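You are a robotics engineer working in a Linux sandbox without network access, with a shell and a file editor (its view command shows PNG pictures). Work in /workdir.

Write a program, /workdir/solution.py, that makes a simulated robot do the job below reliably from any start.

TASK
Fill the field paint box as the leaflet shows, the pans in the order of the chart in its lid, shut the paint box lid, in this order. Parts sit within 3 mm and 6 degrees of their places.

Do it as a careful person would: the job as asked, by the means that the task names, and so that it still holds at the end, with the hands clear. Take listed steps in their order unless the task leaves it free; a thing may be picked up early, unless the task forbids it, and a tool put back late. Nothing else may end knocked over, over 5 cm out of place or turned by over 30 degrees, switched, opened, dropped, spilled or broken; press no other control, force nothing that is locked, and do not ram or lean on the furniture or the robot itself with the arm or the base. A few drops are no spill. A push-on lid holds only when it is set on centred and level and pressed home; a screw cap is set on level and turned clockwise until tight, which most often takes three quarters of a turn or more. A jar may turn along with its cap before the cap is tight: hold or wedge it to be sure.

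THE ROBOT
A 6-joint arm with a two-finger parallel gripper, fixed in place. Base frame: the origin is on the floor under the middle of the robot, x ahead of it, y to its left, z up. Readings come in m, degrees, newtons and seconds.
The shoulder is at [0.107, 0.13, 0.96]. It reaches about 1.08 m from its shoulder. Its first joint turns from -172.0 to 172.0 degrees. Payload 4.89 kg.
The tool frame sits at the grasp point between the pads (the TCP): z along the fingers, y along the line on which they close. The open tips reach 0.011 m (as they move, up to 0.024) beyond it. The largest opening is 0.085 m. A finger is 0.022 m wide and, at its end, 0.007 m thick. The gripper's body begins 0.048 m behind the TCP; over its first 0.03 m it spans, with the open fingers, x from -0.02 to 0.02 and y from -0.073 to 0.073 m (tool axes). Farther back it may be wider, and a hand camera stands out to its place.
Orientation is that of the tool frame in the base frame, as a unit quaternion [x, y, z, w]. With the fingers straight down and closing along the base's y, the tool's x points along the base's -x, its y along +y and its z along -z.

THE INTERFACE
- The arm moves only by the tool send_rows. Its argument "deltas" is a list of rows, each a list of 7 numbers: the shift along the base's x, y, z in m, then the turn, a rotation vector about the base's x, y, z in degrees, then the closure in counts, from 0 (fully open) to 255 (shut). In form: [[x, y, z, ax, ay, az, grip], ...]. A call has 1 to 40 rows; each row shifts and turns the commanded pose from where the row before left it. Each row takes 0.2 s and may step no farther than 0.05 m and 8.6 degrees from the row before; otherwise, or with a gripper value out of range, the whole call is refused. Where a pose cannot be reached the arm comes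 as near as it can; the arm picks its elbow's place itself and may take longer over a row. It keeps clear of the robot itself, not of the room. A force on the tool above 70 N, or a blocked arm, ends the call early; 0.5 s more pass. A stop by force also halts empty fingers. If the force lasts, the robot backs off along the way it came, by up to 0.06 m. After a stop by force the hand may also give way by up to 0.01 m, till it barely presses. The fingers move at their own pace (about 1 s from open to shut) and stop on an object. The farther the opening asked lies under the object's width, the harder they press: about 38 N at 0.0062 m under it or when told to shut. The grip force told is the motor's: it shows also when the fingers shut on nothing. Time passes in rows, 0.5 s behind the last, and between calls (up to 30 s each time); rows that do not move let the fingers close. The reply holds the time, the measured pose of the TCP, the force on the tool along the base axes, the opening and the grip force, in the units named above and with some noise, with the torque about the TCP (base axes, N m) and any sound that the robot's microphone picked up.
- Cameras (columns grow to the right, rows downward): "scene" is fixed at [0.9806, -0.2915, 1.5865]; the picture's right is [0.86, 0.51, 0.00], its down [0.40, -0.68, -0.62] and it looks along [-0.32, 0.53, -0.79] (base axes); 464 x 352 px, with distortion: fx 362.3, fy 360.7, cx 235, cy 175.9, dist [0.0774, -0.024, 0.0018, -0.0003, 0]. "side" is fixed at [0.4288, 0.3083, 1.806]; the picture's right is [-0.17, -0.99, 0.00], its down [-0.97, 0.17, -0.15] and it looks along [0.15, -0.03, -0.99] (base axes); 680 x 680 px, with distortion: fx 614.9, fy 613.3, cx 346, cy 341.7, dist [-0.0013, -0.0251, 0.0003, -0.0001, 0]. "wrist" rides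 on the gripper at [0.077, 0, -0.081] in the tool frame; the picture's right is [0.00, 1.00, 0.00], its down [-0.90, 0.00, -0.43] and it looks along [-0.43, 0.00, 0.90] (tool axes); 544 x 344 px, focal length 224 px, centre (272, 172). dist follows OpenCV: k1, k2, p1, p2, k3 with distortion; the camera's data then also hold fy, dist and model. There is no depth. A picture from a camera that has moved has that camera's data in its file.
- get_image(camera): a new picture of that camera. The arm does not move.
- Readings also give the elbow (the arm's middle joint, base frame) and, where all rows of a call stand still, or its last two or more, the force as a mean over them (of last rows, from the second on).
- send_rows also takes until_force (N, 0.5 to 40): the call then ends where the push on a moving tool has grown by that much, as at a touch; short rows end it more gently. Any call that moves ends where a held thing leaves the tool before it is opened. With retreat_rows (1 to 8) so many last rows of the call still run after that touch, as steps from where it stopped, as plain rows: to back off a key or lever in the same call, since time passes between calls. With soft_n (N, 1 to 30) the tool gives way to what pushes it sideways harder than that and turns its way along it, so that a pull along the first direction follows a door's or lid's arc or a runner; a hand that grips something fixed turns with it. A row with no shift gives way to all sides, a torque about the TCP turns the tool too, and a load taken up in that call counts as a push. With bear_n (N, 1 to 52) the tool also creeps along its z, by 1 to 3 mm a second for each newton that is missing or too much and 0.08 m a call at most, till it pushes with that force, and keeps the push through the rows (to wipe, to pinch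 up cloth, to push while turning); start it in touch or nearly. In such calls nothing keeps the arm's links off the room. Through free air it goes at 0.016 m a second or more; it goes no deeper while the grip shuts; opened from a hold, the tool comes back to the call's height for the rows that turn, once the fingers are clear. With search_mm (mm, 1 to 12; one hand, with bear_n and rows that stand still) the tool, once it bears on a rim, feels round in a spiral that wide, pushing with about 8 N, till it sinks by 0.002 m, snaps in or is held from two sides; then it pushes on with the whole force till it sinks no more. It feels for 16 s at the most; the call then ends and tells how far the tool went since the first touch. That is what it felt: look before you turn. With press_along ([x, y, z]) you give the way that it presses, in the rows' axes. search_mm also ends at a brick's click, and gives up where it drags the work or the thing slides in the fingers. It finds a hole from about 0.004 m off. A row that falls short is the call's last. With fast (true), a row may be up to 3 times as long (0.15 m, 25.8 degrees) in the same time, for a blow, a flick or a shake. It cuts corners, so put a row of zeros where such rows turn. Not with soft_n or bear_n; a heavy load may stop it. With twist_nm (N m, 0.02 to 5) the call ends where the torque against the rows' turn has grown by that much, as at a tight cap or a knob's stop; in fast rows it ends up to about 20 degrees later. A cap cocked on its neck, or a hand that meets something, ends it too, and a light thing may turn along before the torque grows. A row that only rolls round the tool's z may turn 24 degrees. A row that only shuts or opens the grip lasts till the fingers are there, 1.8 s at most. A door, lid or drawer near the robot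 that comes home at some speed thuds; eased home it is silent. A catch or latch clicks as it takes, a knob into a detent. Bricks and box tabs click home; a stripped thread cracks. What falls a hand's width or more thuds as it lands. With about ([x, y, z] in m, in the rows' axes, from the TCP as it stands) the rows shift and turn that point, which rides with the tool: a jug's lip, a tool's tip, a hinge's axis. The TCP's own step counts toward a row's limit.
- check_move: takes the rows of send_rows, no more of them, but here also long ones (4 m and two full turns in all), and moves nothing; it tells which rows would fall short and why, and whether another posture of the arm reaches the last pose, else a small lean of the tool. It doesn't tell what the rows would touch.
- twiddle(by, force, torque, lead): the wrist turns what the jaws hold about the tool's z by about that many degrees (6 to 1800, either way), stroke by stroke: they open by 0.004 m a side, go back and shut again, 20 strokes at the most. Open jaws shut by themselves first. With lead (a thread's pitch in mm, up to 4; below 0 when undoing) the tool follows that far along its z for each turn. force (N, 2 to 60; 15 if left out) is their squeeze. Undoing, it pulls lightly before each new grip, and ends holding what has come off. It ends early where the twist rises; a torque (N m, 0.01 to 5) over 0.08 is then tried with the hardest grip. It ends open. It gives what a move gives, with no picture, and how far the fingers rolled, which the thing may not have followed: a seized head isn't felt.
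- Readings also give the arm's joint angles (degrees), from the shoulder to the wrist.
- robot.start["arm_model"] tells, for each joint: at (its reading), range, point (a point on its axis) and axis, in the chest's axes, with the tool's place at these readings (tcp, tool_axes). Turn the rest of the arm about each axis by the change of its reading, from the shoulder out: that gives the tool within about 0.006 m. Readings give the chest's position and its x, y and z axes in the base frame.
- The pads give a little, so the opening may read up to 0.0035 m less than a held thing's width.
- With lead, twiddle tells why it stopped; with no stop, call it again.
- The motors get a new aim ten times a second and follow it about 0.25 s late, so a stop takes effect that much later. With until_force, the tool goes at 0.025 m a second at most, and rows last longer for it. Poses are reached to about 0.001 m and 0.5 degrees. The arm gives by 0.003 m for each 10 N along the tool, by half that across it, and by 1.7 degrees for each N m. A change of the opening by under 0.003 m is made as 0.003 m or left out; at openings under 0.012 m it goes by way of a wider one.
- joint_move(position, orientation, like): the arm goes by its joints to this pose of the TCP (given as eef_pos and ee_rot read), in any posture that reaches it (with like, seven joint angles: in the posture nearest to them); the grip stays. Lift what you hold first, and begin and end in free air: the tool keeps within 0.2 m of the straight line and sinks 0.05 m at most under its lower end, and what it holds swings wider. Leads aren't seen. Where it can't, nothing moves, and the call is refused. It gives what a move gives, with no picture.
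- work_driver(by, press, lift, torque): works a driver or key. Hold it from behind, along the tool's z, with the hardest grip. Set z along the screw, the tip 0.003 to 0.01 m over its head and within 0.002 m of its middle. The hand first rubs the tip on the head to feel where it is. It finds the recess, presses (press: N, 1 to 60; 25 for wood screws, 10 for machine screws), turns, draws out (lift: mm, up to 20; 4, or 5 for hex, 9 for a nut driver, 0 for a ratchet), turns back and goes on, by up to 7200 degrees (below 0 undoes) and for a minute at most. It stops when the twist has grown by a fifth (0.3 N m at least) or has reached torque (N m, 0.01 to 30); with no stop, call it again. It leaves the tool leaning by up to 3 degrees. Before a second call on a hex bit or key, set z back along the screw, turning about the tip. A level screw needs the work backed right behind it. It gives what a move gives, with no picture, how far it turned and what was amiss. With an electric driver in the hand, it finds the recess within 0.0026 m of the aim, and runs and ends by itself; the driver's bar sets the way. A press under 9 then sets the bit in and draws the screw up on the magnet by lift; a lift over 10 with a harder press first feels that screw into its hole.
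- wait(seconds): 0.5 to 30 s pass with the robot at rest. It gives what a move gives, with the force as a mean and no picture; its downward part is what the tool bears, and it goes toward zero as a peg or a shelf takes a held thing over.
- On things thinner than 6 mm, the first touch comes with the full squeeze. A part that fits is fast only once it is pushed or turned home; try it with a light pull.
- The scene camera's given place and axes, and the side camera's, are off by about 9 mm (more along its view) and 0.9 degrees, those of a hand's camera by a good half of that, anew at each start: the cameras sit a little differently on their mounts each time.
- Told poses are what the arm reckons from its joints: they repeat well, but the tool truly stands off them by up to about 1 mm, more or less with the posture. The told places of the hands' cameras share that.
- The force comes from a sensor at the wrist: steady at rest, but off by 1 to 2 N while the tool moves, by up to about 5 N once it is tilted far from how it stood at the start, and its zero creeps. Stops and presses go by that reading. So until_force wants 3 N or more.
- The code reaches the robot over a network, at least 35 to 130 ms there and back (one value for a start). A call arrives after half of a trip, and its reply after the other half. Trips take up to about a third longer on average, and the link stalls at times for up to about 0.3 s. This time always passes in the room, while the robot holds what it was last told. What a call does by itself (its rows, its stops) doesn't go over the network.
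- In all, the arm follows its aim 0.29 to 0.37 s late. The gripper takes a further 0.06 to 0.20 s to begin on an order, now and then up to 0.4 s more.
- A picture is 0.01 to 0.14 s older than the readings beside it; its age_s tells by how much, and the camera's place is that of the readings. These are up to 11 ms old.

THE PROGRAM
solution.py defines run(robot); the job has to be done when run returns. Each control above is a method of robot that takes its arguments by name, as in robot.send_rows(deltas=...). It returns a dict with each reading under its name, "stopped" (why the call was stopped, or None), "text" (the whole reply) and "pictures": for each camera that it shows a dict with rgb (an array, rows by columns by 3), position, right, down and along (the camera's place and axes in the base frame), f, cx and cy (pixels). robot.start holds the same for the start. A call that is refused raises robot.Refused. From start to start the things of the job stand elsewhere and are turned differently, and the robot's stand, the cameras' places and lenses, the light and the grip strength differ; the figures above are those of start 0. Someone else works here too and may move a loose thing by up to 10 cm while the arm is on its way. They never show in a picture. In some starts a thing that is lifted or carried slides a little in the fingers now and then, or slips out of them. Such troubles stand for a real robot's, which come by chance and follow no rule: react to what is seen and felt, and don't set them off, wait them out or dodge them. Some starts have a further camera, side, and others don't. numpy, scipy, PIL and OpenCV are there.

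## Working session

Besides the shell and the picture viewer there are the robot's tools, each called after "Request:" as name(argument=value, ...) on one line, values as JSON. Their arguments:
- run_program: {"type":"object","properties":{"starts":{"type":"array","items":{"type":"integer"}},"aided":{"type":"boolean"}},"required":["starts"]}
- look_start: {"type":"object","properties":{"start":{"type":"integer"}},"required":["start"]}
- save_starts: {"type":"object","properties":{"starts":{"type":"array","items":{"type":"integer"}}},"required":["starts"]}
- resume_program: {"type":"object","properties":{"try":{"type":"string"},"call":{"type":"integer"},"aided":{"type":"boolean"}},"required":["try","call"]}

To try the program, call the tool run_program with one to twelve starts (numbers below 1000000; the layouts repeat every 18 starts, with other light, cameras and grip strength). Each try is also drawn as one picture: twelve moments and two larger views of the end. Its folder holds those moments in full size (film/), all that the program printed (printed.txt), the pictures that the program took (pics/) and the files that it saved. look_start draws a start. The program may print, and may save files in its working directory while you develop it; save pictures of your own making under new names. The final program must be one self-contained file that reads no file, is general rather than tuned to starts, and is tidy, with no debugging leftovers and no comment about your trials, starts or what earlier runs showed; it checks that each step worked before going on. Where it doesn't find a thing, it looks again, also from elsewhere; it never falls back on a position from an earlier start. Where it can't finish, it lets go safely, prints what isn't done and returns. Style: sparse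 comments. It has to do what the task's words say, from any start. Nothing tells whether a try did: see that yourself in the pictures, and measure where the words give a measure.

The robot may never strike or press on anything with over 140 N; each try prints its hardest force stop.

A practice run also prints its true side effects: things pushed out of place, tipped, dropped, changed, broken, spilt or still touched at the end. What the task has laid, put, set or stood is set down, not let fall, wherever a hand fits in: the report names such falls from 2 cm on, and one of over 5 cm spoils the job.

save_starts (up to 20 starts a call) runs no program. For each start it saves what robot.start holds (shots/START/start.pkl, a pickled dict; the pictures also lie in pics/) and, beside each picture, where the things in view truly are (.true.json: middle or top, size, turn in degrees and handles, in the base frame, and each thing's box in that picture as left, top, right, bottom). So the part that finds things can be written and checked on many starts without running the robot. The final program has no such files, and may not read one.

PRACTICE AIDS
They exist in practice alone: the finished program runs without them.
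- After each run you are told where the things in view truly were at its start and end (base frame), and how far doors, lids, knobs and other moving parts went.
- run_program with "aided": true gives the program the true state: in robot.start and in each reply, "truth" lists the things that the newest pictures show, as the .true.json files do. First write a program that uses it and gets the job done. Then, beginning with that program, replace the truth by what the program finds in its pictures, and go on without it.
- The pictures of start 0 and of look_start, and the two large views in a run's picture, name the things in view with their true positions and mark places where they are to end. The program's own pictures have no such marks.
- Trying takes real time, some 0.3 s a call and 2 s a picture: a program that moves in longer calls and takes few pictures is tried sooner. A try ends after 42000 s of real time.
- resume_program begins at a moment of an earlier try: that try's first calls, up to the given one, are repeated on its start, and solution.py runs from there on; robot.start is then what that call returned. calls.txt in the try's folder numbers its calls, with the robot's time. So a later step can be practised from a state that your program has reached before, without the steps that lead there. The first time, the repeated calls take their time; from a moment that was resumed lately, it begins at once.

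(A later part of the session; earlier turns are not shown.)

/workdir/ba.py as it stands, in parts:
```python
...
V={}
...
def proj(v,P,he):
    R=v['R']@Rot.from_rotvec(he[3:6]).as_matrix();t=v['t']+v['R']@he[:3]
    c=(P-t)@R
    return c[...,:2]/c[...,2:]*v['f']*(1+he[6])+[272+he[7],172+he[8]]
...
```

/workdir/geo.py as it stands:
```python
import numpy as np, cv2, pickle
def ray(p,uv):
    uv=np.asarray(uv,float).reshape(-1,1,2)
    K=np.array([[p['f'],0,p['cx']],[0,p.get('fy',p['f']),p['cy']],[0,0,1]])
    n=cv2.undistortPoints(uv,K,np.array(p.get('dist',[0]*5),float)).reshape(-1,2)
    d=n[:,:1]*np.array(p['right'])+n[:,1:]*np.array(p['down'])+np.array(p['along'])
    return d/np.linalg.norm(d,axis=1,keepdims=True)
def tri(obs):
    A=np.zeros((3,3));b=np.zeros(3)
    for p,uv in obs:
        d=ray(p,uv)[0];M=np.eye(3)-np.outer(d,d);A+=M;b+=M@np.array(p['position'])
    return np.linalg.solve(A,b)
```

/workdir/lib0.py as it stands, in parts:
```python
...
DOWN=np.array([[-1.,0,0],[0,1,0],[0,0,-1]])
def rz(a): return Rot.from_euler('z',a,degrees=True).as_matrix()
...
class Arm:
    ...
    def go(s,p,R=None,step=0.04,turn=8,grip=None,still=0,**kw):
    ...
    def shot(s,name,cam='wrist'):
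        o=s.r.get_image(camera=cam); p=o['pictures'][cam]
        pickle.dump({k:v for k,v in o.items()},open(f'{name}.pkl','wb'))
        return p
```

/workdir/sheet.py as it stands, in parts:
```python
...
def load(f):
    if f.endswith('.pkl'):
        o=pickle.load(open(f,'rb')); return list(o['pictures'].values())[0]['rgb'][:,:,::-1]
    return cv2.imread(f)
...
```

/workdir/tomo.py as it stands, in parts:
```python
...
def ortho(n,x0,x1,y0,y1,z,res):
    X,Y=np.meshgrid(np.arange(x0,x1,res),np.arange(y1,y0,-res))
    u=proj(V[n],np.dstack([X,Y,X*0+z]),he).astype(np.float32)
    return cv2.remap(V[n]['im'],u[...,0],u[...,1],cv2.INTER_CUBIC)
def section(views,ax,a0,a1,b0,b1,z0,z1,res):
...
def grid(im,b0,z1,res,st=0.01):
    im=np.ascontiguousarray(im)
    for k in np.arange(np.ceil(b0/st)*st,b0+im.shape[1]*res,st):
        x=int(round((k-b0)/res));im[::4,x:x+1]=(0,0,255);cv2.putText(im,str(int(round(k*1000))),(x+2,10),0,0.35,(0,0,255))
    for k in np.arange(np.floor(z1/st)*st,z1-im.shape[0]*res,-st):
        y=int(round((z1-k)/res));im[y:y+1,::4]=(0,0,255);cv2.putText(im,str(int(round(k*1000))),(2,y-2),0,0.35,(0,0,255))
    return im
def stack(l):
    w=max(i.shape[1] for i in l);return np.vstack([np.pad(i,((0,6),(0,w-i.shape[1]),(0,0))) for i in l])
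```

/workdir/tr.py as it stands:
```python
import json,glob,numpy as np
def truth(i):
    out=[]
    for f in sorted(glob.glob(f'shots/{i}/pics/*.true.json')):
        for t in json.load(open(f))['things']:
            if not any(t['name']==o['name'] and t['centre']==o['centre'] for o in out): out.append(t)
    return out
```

View /workdir/v/a.png

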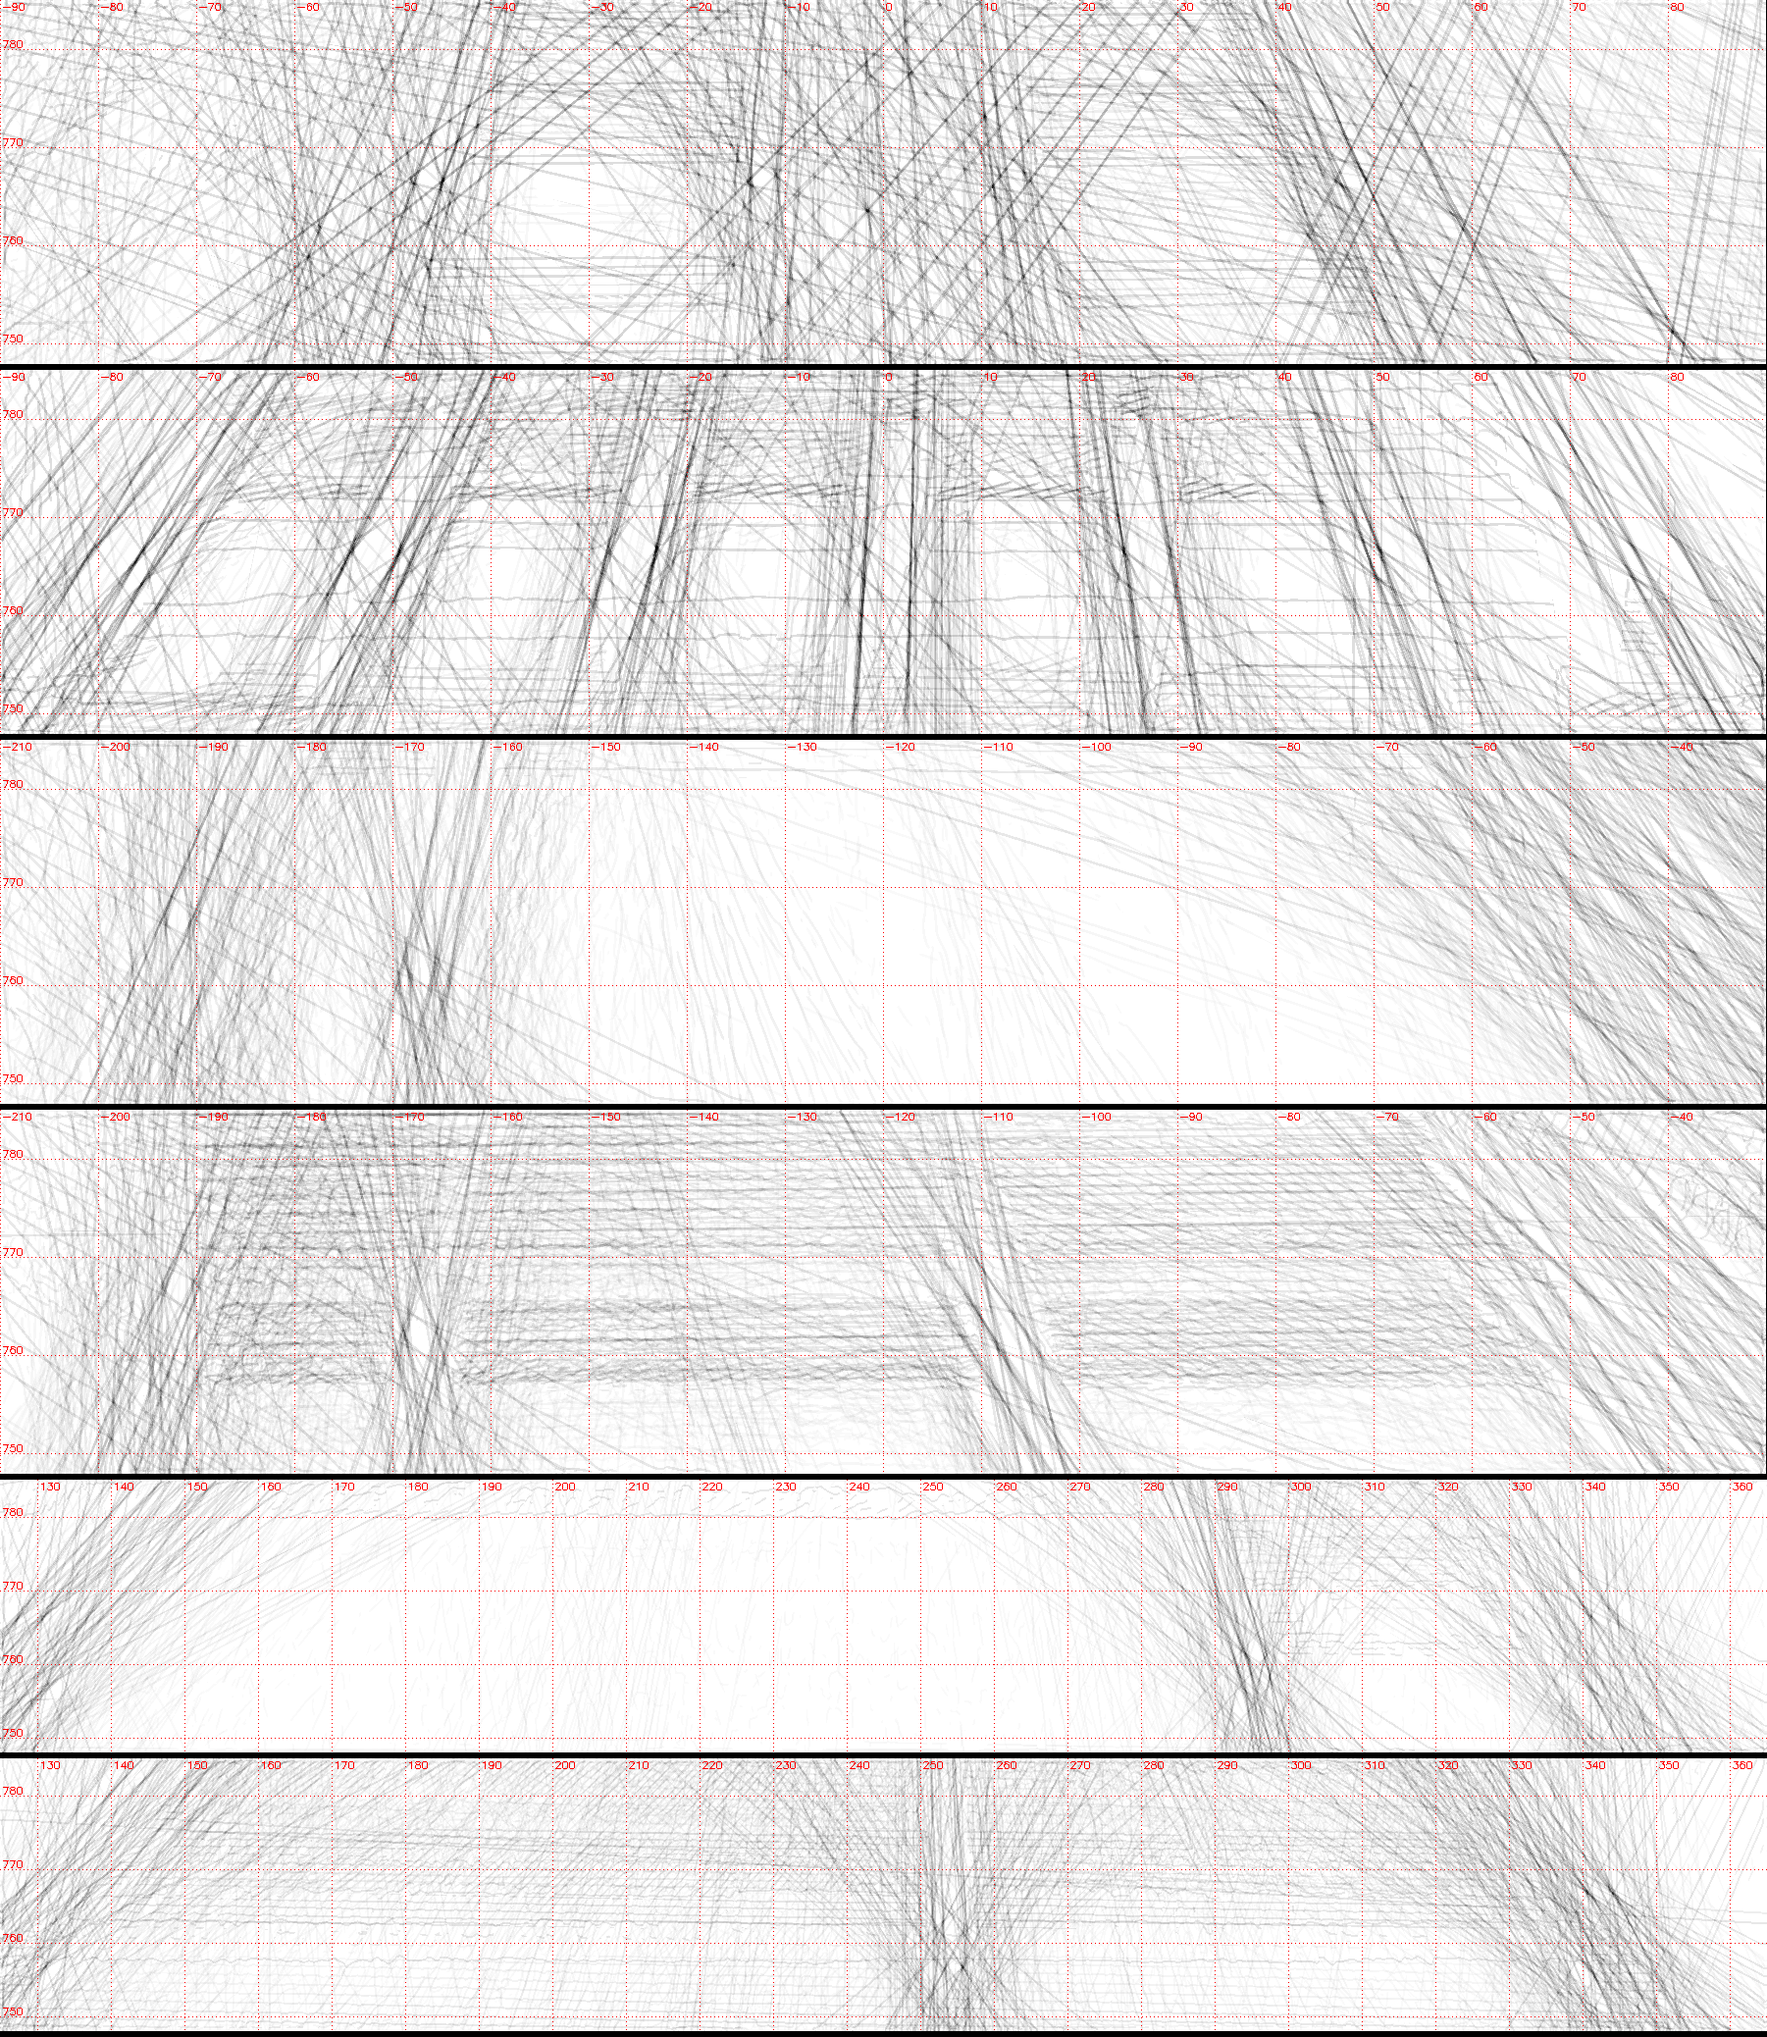

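View /workdir/v/b.png

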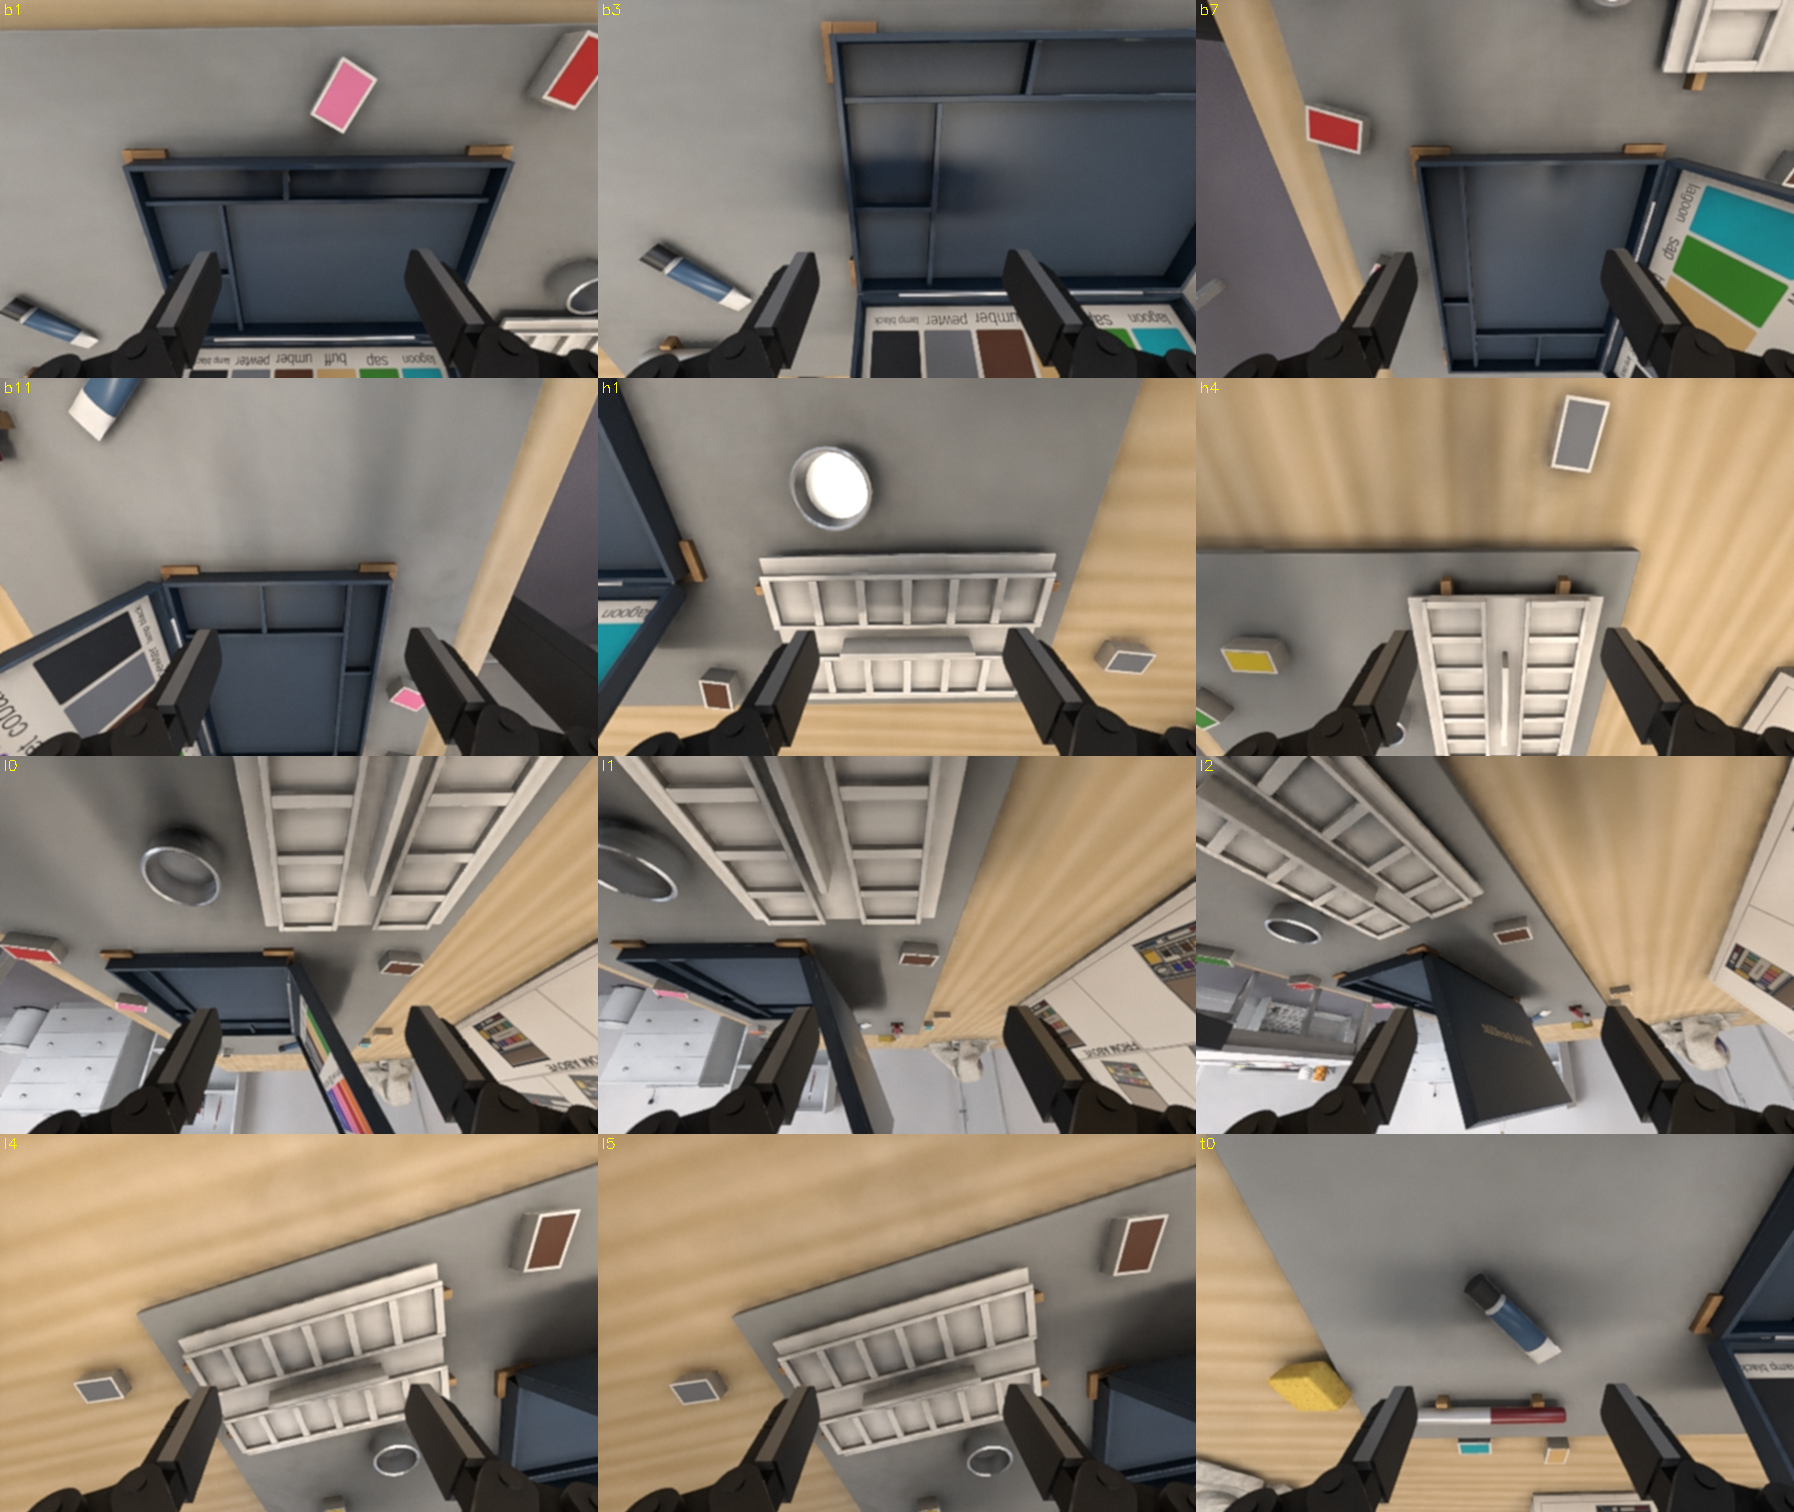

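```bash
cd /workdir; cat lib0.py > solution.py; cat >> solution.py <<'E'
def run(robot):
    a=Arm(robot)
    p0,R0=a.p.copy(),a.R.copy()
    cmd=[p0.copy(),R0.copy()]
    log=[]
    def mv(p,R,n=1,still=0,tag='',**kw):
        d=p-cmd[0]; w=Rot.from_matrix(R@cmd[1].T).as_rotvec(degrees=True)
        o=robot.send_rows(deltas=[[*map(float,d/n),*map(float,w/n),0]]*n+[[0]*7]*still,**kw); cmd[:]=[p.copy(),R.copy()]
        e=np.array(o['eef_pos'])-p; r=Rot.from_matrix(Rot.from_quat(o['ee_rot']).as_matrix()@R.T).as_rotvec(degrees=True)
        o2=robot.wait(seconds=0.5)
        log.append((tag,p.copy(),e*1000,r,(np.array(o2['eef_pos'])-p)*1000,o['time']))
    P=np.array([0.65,0.2,1.0]); R=rz(45)@DOWN
    mv(P,R,10,tag='far')
    rng=np.random.default_rng(0)
    for k in range(8):
        mv(P+[0,0,0.01],R,tag='up'); mv(P,R,tag='down')
    for k in range(8):
        mv(P+[0,0,0.01],R,5,tag='up5'); mv(P,R,5,tag='down5')
    for k in range(6):
        mv(P+[0,0,0.01],R,5,tag='upF',until_force=5); mv(P,R,5,tag='downF',until_force=5)
    for k in range(16): mv(P+[0.0003*k,0,0],R,tag='x')
    for k in range(16): mv(P+[0,0.0003*k,0],R,tag='y')
    for k in range(16): mv(P+[0,0,0.0003*k],R,tag='z')
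    for k in range(16): mv(P+rng.normal(size=3)*0.004,R,still=k%2*3,tag='rnd%d'%(k%2))
    for k in range(10): mv(P,rz(0.2*k)@R,tag='rot')
    pickle.dump(log,open('log.pkl','wb'))
E
```

```text
(no output)
```

Request:
run_program(starts=[0])

```text
start 0: the program ran to its end; ended at 266 s after 238 calls; force stops 0; side effects: none; picture: runs/005_start0/film.png
truly, at the start (base frame, m): pan holder middle [0.578, 0.479, 0.768], turned -45.0 degrees; paint pan middle [0.435, 0.383, 0.757], turned 130.0 degrees; paint pan middle [0.726, -0.029, 0.757], turned -24.0 degrees; paint pan middle [0.486, 0.233, 0.757], turned -62.0 degrees; paint pan middle [0.574, 0.16, 0.757], turned -75.0 degrees; paint pan middle [0.799, -0.086, 0.757], turned 61.0 degrees; paint pan middle [0.356, 0.385, 0.757], turned -9.0 degrees; paint pan middle [0.989, 0.202, 0.746], turned -135.0 degrees; paint pan middle [0.427, 0.297, 0.757], turned 72.0 degrees; paint pan middle [0.945, 0.269, 0.746], turned -46.0 degrees; paint pan middle [0.712, 0.416, 0.757], turned -56.0 degrees; paint pan middle [0.485, 0.619, 0.746], turned 37.0 degrees; paint pan middle [0.803, -0.018, 0.757], turned -157.0 degrees; travel brush middle [0.931, 0.168, 0.762], turned -45.0 degrees; gouache tube middle [0.863, 0.123, 0.757], turned -96.0 degrees; small sponge middle [1.002, 0.061, 0.755], turned 62.0 degrees
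truly, at the end (base frame, m): pan holder middle [0.578, 0.479, 0.768], turned -45.0 degrees; paint pan middle [0.435, 0.383, 0.757], turned 130.0 degrees; paint pan middle [0.726, -0.029, 0.757], turned -24.0 degrees; paint pan middle [0.486, 0.233, 0.757], turned -62.0 degrees; paint pan middle [0.574, 0.16, 0.757], turned -75.0 degrees; paint pan middle [0.799, -0.086, 0.757], turned 61.0 degrees; paint pan middle [0.356, 0.385, 0.757], turned -9.0 degrees; paint pan middle [0.989, 0.202, 0.746], turned -135.0 degrees; paint pan middle [0.427, 0.297, 0.757], turned 72.0 degrees; paint pan middle [0.945, 0.269, 0.746], turned -46.0 degrees; paint pan middle [0.712, 0.416, 0.757], turned -56.0 degrees; paint pan middle [0.485, 0.619, 0.746], turned 37.0 degrees; paint pan middle [0.803, -0.018, 0.757], turned -157.0 degrees; travel brush middle [0.931, 0.168, 0.762], turned -45.0 degrees; gouache tube middle [0.863, 0.123, 0.757], turned -96.0 degrees; small sponge middle [1.002, 0.061, 0.755], turned 62.0 degrees
```

```bash
cd /workdir; python3 -c "
import pickle,numpy as np,itertools
L=pickle.load(open('runs/005_start0/log.pkl','rb'))
tags=[]
for l in L:
    if l[0] not in tags: tags.append(l[0])
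for t in tags:
    print(t,' '.join('(%.1f %.1f %.1f|%.1f)'%(*l[2],l[3][2]) for l in L if l[0]==t), 'settle max %.1f'%max(abs(l[2]-l[4]).max() for l in L if l[0]==t))
"
```

```text
far (-0.3 0.4 -0.4|-0.1) settle max 0.5
up (-0.4 -0.3 0.3|-0.2) (-0.1 -0.2 -0.2|-0.2) (0.4 -0.5 -0.5|-0.2) (0.1 -0.1 -0.4|-0.2) (0.1 -0.3 -0.3|-0.2) (0.0 -0.3 -0.3|-0.2) (-0.2 -0.3 -0.4|-0.2) (0.2 -0.3 -0.2|-0.2) settle max 0.3
down (-0.2 -0.1 -0.5|-0.2) (-0.1 -0.1 -0.5|-0.2) (0.3 -0.1 0.0|-0.2) (0.0 -0.2 -0.2|-0.2) (0.0 -0.3 0.3|-0.2) (0.1 -0.3 0.1|-0.2) (0.0 -0.4 -0.3|-0.2) (0.0 -0.3 -0.2|-0.2) settle max 0.2
up5 (0.3 -0.5 -0.2|-0.2) (0.2 -0.3 0.1|-0.2) (0.5 -0.2 -0.6|-0.2) (0.5 -0.2 -0.2|-0.2) (0.4 -0.3 -0.2|-0.2) (0.5 -0.3 -0.6|-0.2) (0.0 0.3 -0.5|-0.2) (-0.6 -0.3 0.0|-0.2) settle max 0.1
down5 (0.6 -0.4 0.4|-0.2) (0.4 -0.2 -0.3|-0.2) (0.4 -0.2 0.4|-0.2) (0.3 -0.4 0.3|-0.2) (0.3 -0.4 -0.4|-0.2) (0.5 -0.3 -0.1|-0.2) (0.1 0.2 0.3|-0.2) (-0.4 0.0 -0.5|-0.2) settle max 0.2
upF (0.1 -0.1 0.1|-0.2) (0.3 -0.1 -0.5|-0.2) (0.5 -0.2 -0.3|-0.2) (0.2 0.2 0.0|-0.2) (0.2 -0.2 0.0|-0.2) (0.5 0.1 -0.7|-0.2) settle max 0.1
downF (0.0 -0.3 0.0|-0.2) (0.4 -0.3 0.0|-0.2) (0.5 -0.3 0.0|-0.2) (0.0 0.3 0.0|-0.2) (0.1 -0.1 -0.5|-0.2) (-0.3 -0.7 -0.4|-0.2) settle max 0.3
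x (-0.2 -0.7 -0.3|-0.2) (0.4 -0.1 -0.1|-0.2) (0.1 -0.1 -0.2|-0.2) (-0.2 -0.1 -0.2|-0.2) (-0.5 -0.1 -0.2|-0.2) (0.6 -0.5 -0.1|-0.2) (0.2 -0.5 -0.1|-0.2) (-0.1 -0.5 -0.1|-0.2) (-0.4 -0.5 -0.1|-0.2) (0.2 0.1 -0.6|-0.2) (-0.1 0.1 -0.5|-0.2) (-0.4 0.1 -0.5|-0.2) (0.7 -0.2 -0.2|-0.2) (0.3 -0.2 -0.1|-0.2) (0.0 -0.2 -0.1|-0.2) (-0.3 -0.2 -0.1|-0.2) settle max 0.1
y (-0.1 -0.4 -0.4|-0.2) (0.1 -0.7 -0.4|-0.2) (-0.4 0.1 -0.3|-0.2) (-0.4 -0.2 -0.2|-0.2) (-0.4 -0.5 -0.2|-0.2) (0.8 -0.3 -0.4|-0.2) (-0.2 0.3 -0.4|-0.2) (-0.2 0.0 -0.4|-0.2) (-0.2 -0.3 -0.4|-0.2) (-0.2 -0.6 -0.4|-0.2) (0.5 0.3 -0.2|-0.2) (0.5 -0.1 -0.2|-0.2) (0.5 -0.4 -0.2|-0.2) (0.5 -0.6 -0.2|-0.2) (-0.5 -0.3 -0.4|-0.2) (-0.5 -0.6 -0.4|-0.2) settle max 0.2
z (-0.6 0.1 -0.6|-0.2) (-0.6 0.1 -0.9|-0.2) (-0.4 -0.1 0.1|-0.2) (-0.4 -0.1 -0.2|-0.2) (-0.4 -0.1 -0.5|-0.2) (-0.2 0.1 0.2|-0.2) (-0.3 0.1 -0.1|-0.2) (-0.3 0.1 -0.4|-0.2) (-0.3 0.1 -0.7|-0.2) (-0.2 0.0 0.0|-0.2) (-0.3 0.0 -0.3|-0.2) (-0.3 0.0 -0.6|-0.2) (-0.3 0.0 0.1|-0.2) (-0.4 0.0 -0.2|-0.2) (-0.4 0.0 -0.5|-0.2) (-0.3 0.0 0.2|-0.2) settle max 0.1
rnd0 (-0.5 -0.4 -0.1|-0.2) (0.3 -0.2 -0.7|-0.2) (-0.3 -0.5 0.4|-0.2) (-0.0 -0.4 0.6|-0.2) (0.2 -0.4 -0.2|-0.2) (-0.1 -0.2 -0.2|-0.2) (0.1 -0.3 -0.1|-0.2) (-0.1 -0.0 0.3|-0.2) settle max 0.2
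rnd1 (0.4 0.5 0.3|-0.2) (-0.0 0.1 -0.4|-0.2) (0.4 -0.1 -0.1|-0.2) (-0.1 -0.1 -0.2|-0.2) (0.4 -0.1 0.1|-0.2) (-0.3 -0.5 -0.1|-0.2) (-0.7 -0.1 -0.3|-0.2) (0.1 -0.5 -0.1|-0.2) settle max 0.1
rot (-0.5 -0.6 -0.1|-0.2) (-0.4 -0.5 0.1|0.1) (-0.4 -0.5 0.2|-0.1) (-0.4 -0.5 0.2|-0.3) (-0.4 -0.5 0.2|-0.0) (-0.4 -0.5 0.2|-0.2) (-0.4 -0.5 0.2|0.1) (-0.4 -0.5 0.2|-0.1) (-0.4 -0.5 0.2|-0.3) (-0.4 -0.5 0.2|-0.0) settle max 0.3
```

```bash
cd /workdir
python3 -c "
from tomo import *
L=['b5','bside','over','u4','u5','up3','up2','up4','l0','l1','l2','l3','bside2','b0','b1','b2','u6','u3']
a=section(L,0,0.15,0.19,-0.07,0.05,0.745,0.925,2e-4)
b=section(['l0','l1','l2','l3','bside2','b7','b11','h1','h3','h2','holder','holder2','h6'],0,0.1285,0.1305,-0.07,0.05,0.745,0.925,2e-4)
cv2.imwrite('v/a.png',np.hstack([a,b]))
"
```

```text
(no output)
```

View /workdir/v/a.png

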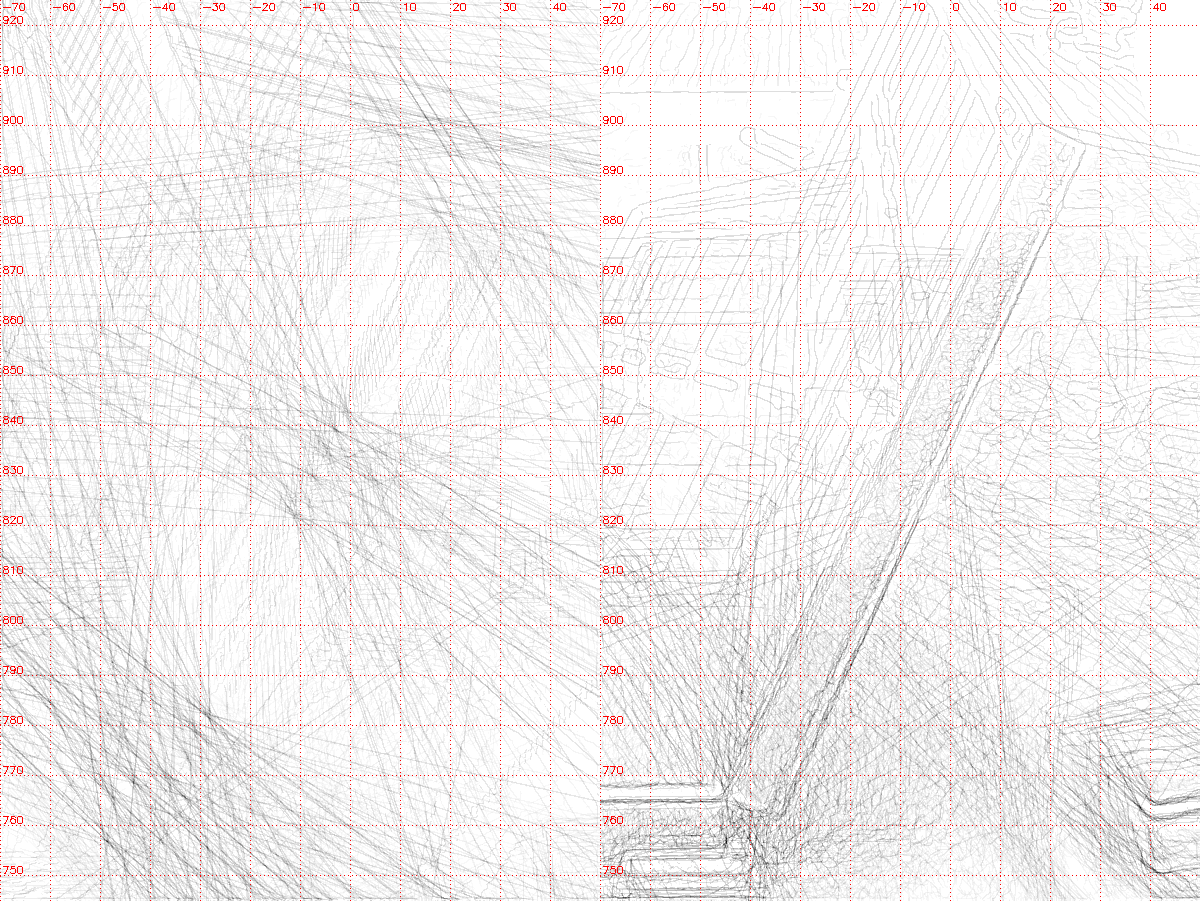

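```bash
cd /workdir; python3 -c "
from tomo import *
res=2.5e-4
X,S=np.meshgrid(np.arange(0.12,0.355,res),np.arange(0.155,-0.005,-res));a=np.radians(25);d=0.0083
P=np.dstack([X,-0.0445+S*np.sin(a)+d*np.cos(a),0.767+S*np.cos(a)-d*np.sin(a)])
u=proj(V['bside'],P,he).astype(np.float32)
im=grid(cv2.remap(V['bside']['im'],u[...,0],u[...,1],cv2.INTER_CUBIC)[:,:,::-1],0.12,0.155,res)
o=grid(np.clip(ortho('box2',0.12,0.355,-0.205,-0.035,0.762,res)*1.8,0,255).astype(np.uint8)[:,:,::-1],0.12,-0.035,res)
f=np.median([V[n]['im'] for n in ['h1','h2','h3','h4','t0','t1','t2','h7','h0','holder']],axis=0)
f=cv2.resize(np.clip(f[200:344,130:260]*2.2,0,255).astype(np.uint8),None,fx=5,fy=5,interpolation=cv2.INTER_CUBIC)[:,:,::-1]
g=pickle.load(open('runs/003_start0/g160.pkl','rb'))['pictures']['wrist']['rgb']
g=cv2.resize(np.clip(g[200:320,205:335]*2.2,0,255).astype(np.uint8),None,fx=5,fy=5,interpolation=cv2.INTER_CUBIC)[:,:,::-1]
cv2.imwrite('v/a.png',np.hstack([stack([im,o])[:1320],stack([f,g])[:1320]]))
"
```

```text
(no output)
```

View /workdir/v/a.png

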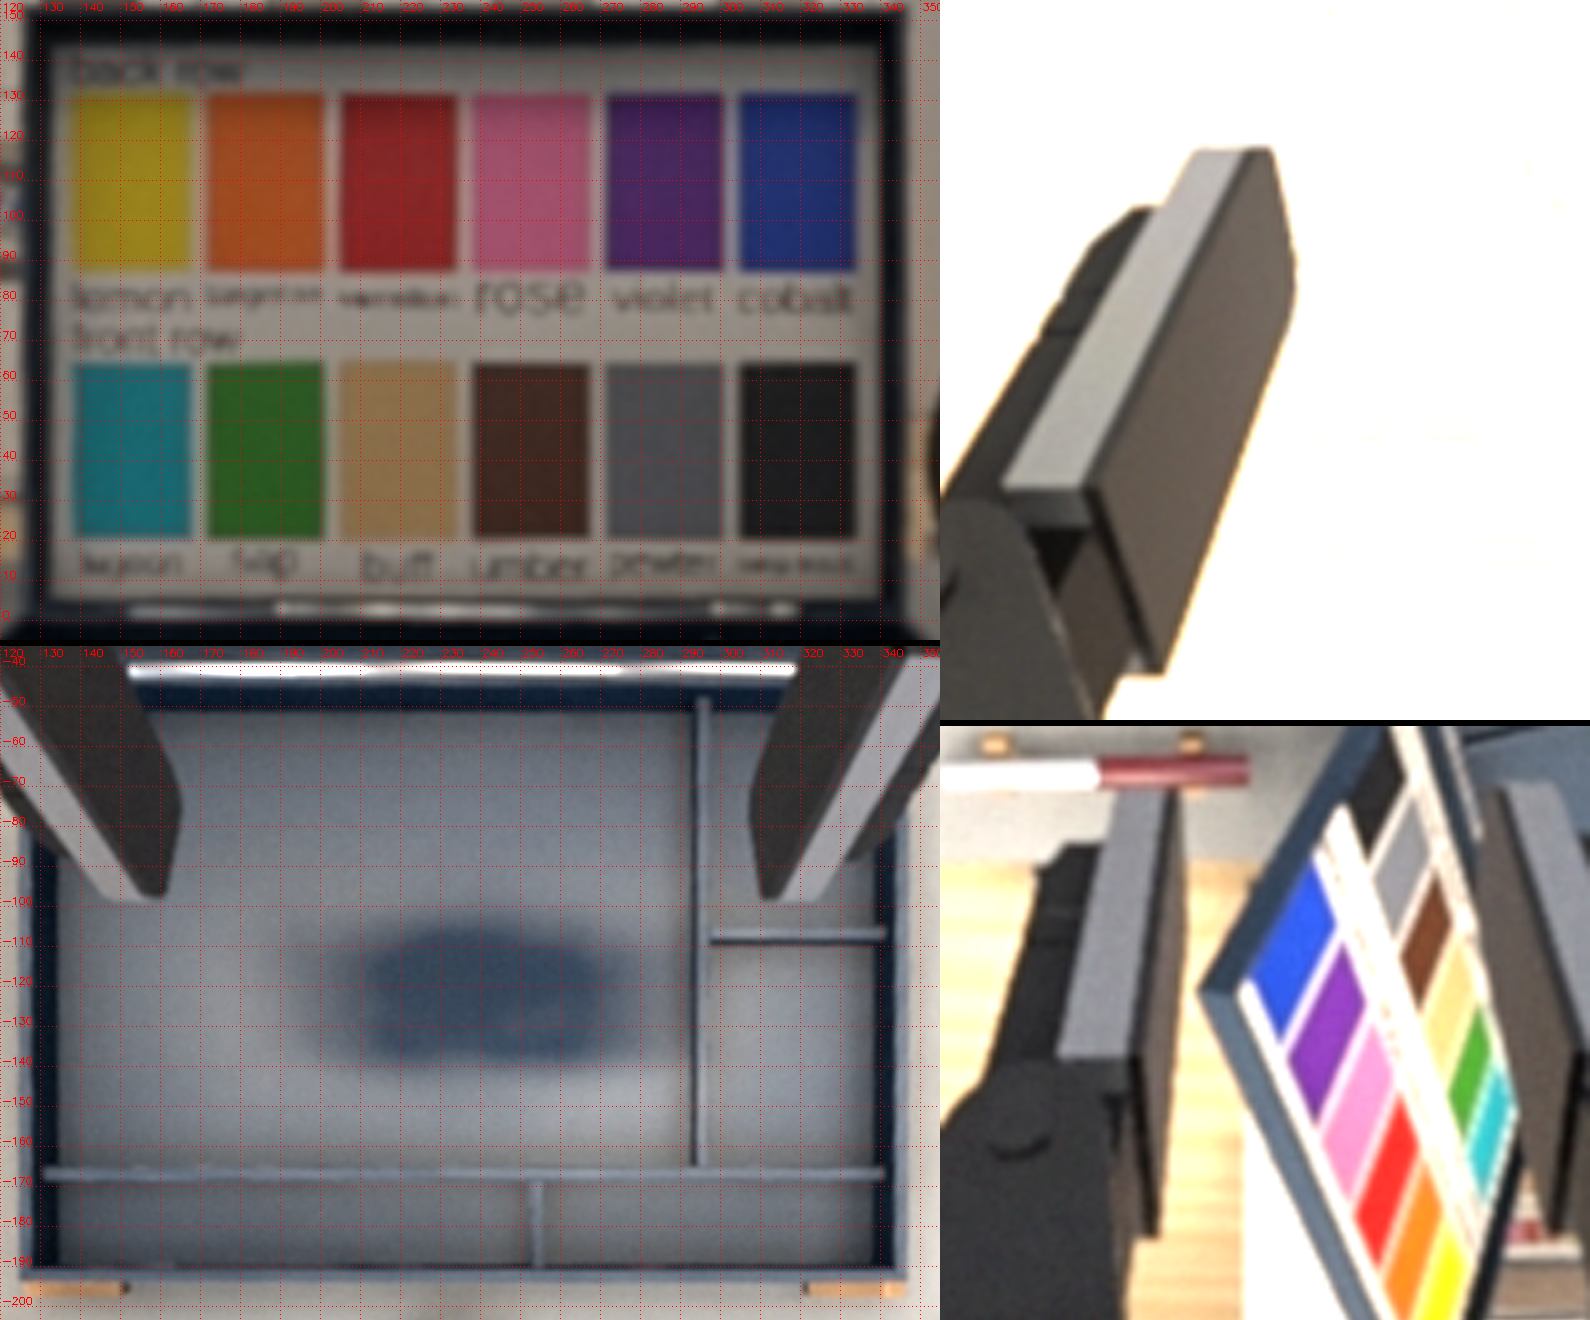

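```bash
cd /workdir; cat lib0.py > solution.py; cat >> solution.py <<'E'
def run(robot):
    a=Arm(robot)
    c=robot.start['pictures']['scene']
    P=c['position']+0.36*c['along']+0.07*c['down']
    a.go([0.75,-0.1,1.25],still=1)
    z=np.array(c['down']); y=np.array(c['right']); x=np.cross(y,z)
    R=np.stack([x,y,z],1)
    print(R)
    a.go(P,R,still=2); a.shot('f0','scene')
    a.go(P,R,grip=160,still=6); a.shot('f160','scene')
    a.go(P,R@rz(-90),still=2); a.shot('s160','scene')
    a.go(P,R@rz(-180),still=2); a.shot('b160','scene')
    print(a.p,a.R)
E
```

```text
(no output)
```

Request:
run_program(starts=[0], aided=true)

```text
start 0: the program ran to its end; ended at 15 s after 9 calls; force stops 0; side effects: none; picture: runs/006_start0/film.png
truly, at the start (base frame, m): pan holder middle [0.578, 0.479, 0.768], turned -45.0 degrees; paint pan middle [0.435, 0.383, 0.757], turned 130.0 degrees; paint pan middle [0.726, -0.029, 0.757], turned -24.0 degrees; paint pan middle [0.486, 0.233, 0.757], turned -62.0 degrees; paint pan middle [0.574, 0.16, 0.757], turned -75.0 degrees; paint pan middle [0.799, -0.086, 0.757], turned 61.0 degrees; paint pan middle [0.356, 0.385, 0.757], turned -9.0 degrees; paint pan middle [0.989, 0.202, 0.746], turned -135.0 degrees; paint pan middle [0.427, 0.297, 0.757], turned 72.0 degrees; paint pan middle [0.945, 0.269, 0.746], turned -46.0 degrees; paint pan middle [0.712, 0.416, 0.757], turned -56.0 degrees; paint pan middle [0.485, 0.619, 0.746], turned 37.0 degrees; paint pan middle [0.803, -0.018, 0.757], turned -157.0 degrees; travel brush middle [0.931, 0.168, 0.762], turned -45.0 degrees; gouache tube middle [0.863, 0.123, 0.757], turned -96.0 degrees; small sponge middle [1.002, 0.061, 0.755],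 turned 62.0 degrees
truly, at the end (base frame, m): pan holder middle [0.578, 0.479, 0.768], turned -45.0 degrees; paint pan middle [0.435, 0.383, 0.757], turned 130.0 degrees; paint pan middle [0.726, -0.029, 0.757], turned -24.0 degrees; paint pan middle [0.486, 0.233, 0.757], turned -62.0 degrees; paint pan middle [0.574, 0.16, 0.757], turned -75.0 degrees; paint pan middle [0.799, -0.086, 0.757], turned 61.0 degrees; paint pan middle [0.356, 0.385, 0.757], turned -9.0 degrees; paint pan middle [0.989, 0.202, 0.746], turned -135.0 degrees; paint pan middle [0.427, 0.297, 0.757], turned 72.0 degrees; paint pan middle [0.945, 0.269, 0.746], turned -46.0 degrees; paint pan middle [0.712, 0.416, 0.757], turned -56.0 degrees; paint pan middle [0.485, 0.619, 0.746], turned 37.0 degrees; paint pan middle [0.803, -0.018, 0.757], turned -157.0 degrees; travel brush middle [0.931, 0.168, 0.762], turned -45.0 degrees; gouache tube middle [0.863, 0.123, 0.757], turned -96.0 degrees; small sponge middle [1.002, 0.061, 0.755], turned 62.0 degrees
go [ 0.75 -0.1   1.25] err mm [-0.2  0.  -0.2] rot [0. 0. 0.] t 2.3 None [] [-19.4, 33.4, 0.0, 29.9, 63.3, 90.0, -19.3] 0.0851 [0.2, -0.4, -0.1]
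[[-0.3151863   0.8593      0.4029    ]
 [ 0.52950066  0.5115     -0.6768    ]
 [-0.78765759  0.         -0.6162    ]]
go [ 0.8953 -0.1483  1.2598] err mm [0.5 0.2 0.2] rot [-0.11 -0.16  0.22] t 5.4 None [] [-9.3, 37.6, 0.0, 45.3, 122.6, 127.0, 36.1] 0.0851 [3.5, 2.9, 0.6]
go [ 0.8953 -0.1483  1.2598] err mm [-0.  -0.2 -0.4] rot [ 0.08 -0.15 -0.2 ] t 7.5 None [] [-9.2, 37.7, 0.0, 45.2, 122.3, 127.2, 36.5] 0.0319 [3.5, 3.3, 0.8]
go [ 0.8953 -0.1483  1.2598] err mm [ 0.1  0.1 -0.6] rot [-0.54  0.22  0.15] t 11.2 None [] [-9.2, 37.7, 0.0, 45.4, 122.6, 127.5, -54.1] 0.0319 [3.4, 3.1, 0.4]
go [ 0.8953 -0.1483  1.2598] err mm [ 0.2 -0.   0.9] rot [ 0.19 -0.15 -0.11] t 14.8 None [] [-9.3, 37.7, 0.0, 44.9, 121.9, 127.1, -143.4] 0.0319 [3.5, 3.3, 0.4]
[ 0.8955 -0.1483  1.2607] [[ 0.31202694 -0.86025575  0.40323595]
 [-0.5326819  -0.50984691 -0.67550434]
 [ 0.7866951  -0.00402094 -0.61732864]]
```

```bash
cd /workdir; python3 -c "
from tomo import *
out=[]
for n in ['f0','f160','s160']:
    c=pickle.load(open('runs/006_start0/'+n+'.pkl','rb'))['pictures']['scene']
    res=5e-4
    Y,Z=np.meshgrid(np.arange(-0.13,0.13,res),np.arange(-0.22,0.04,res))
    Q=np.dstack([Y,Z+0.07,Y*0+0.36]).reshape(-1,3)
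    K=np.array([[c['f'],0,c['cx']],[0,c['fy'],c['cy']],[0,0,1]])
    u=cv2.projectPoints(Q,np.zeros(3),np.zeros(3),K,c['dist'])[0].reshape(*Y.shape,2).astype(np.float32)
    im=cv2.remap(c['rgb'],u[...,0],u[...,1],cv2.INTER_CUBIC)
    im=(255*(im/255.)**0.6).astype(np.uint8)[:,:,::-1]
    out.append(grid(im,-0.13,0.22,res,0.02))
cv2.imwrite('v/a.png',np.hstack(out))
"
```

```text
(no output)
```

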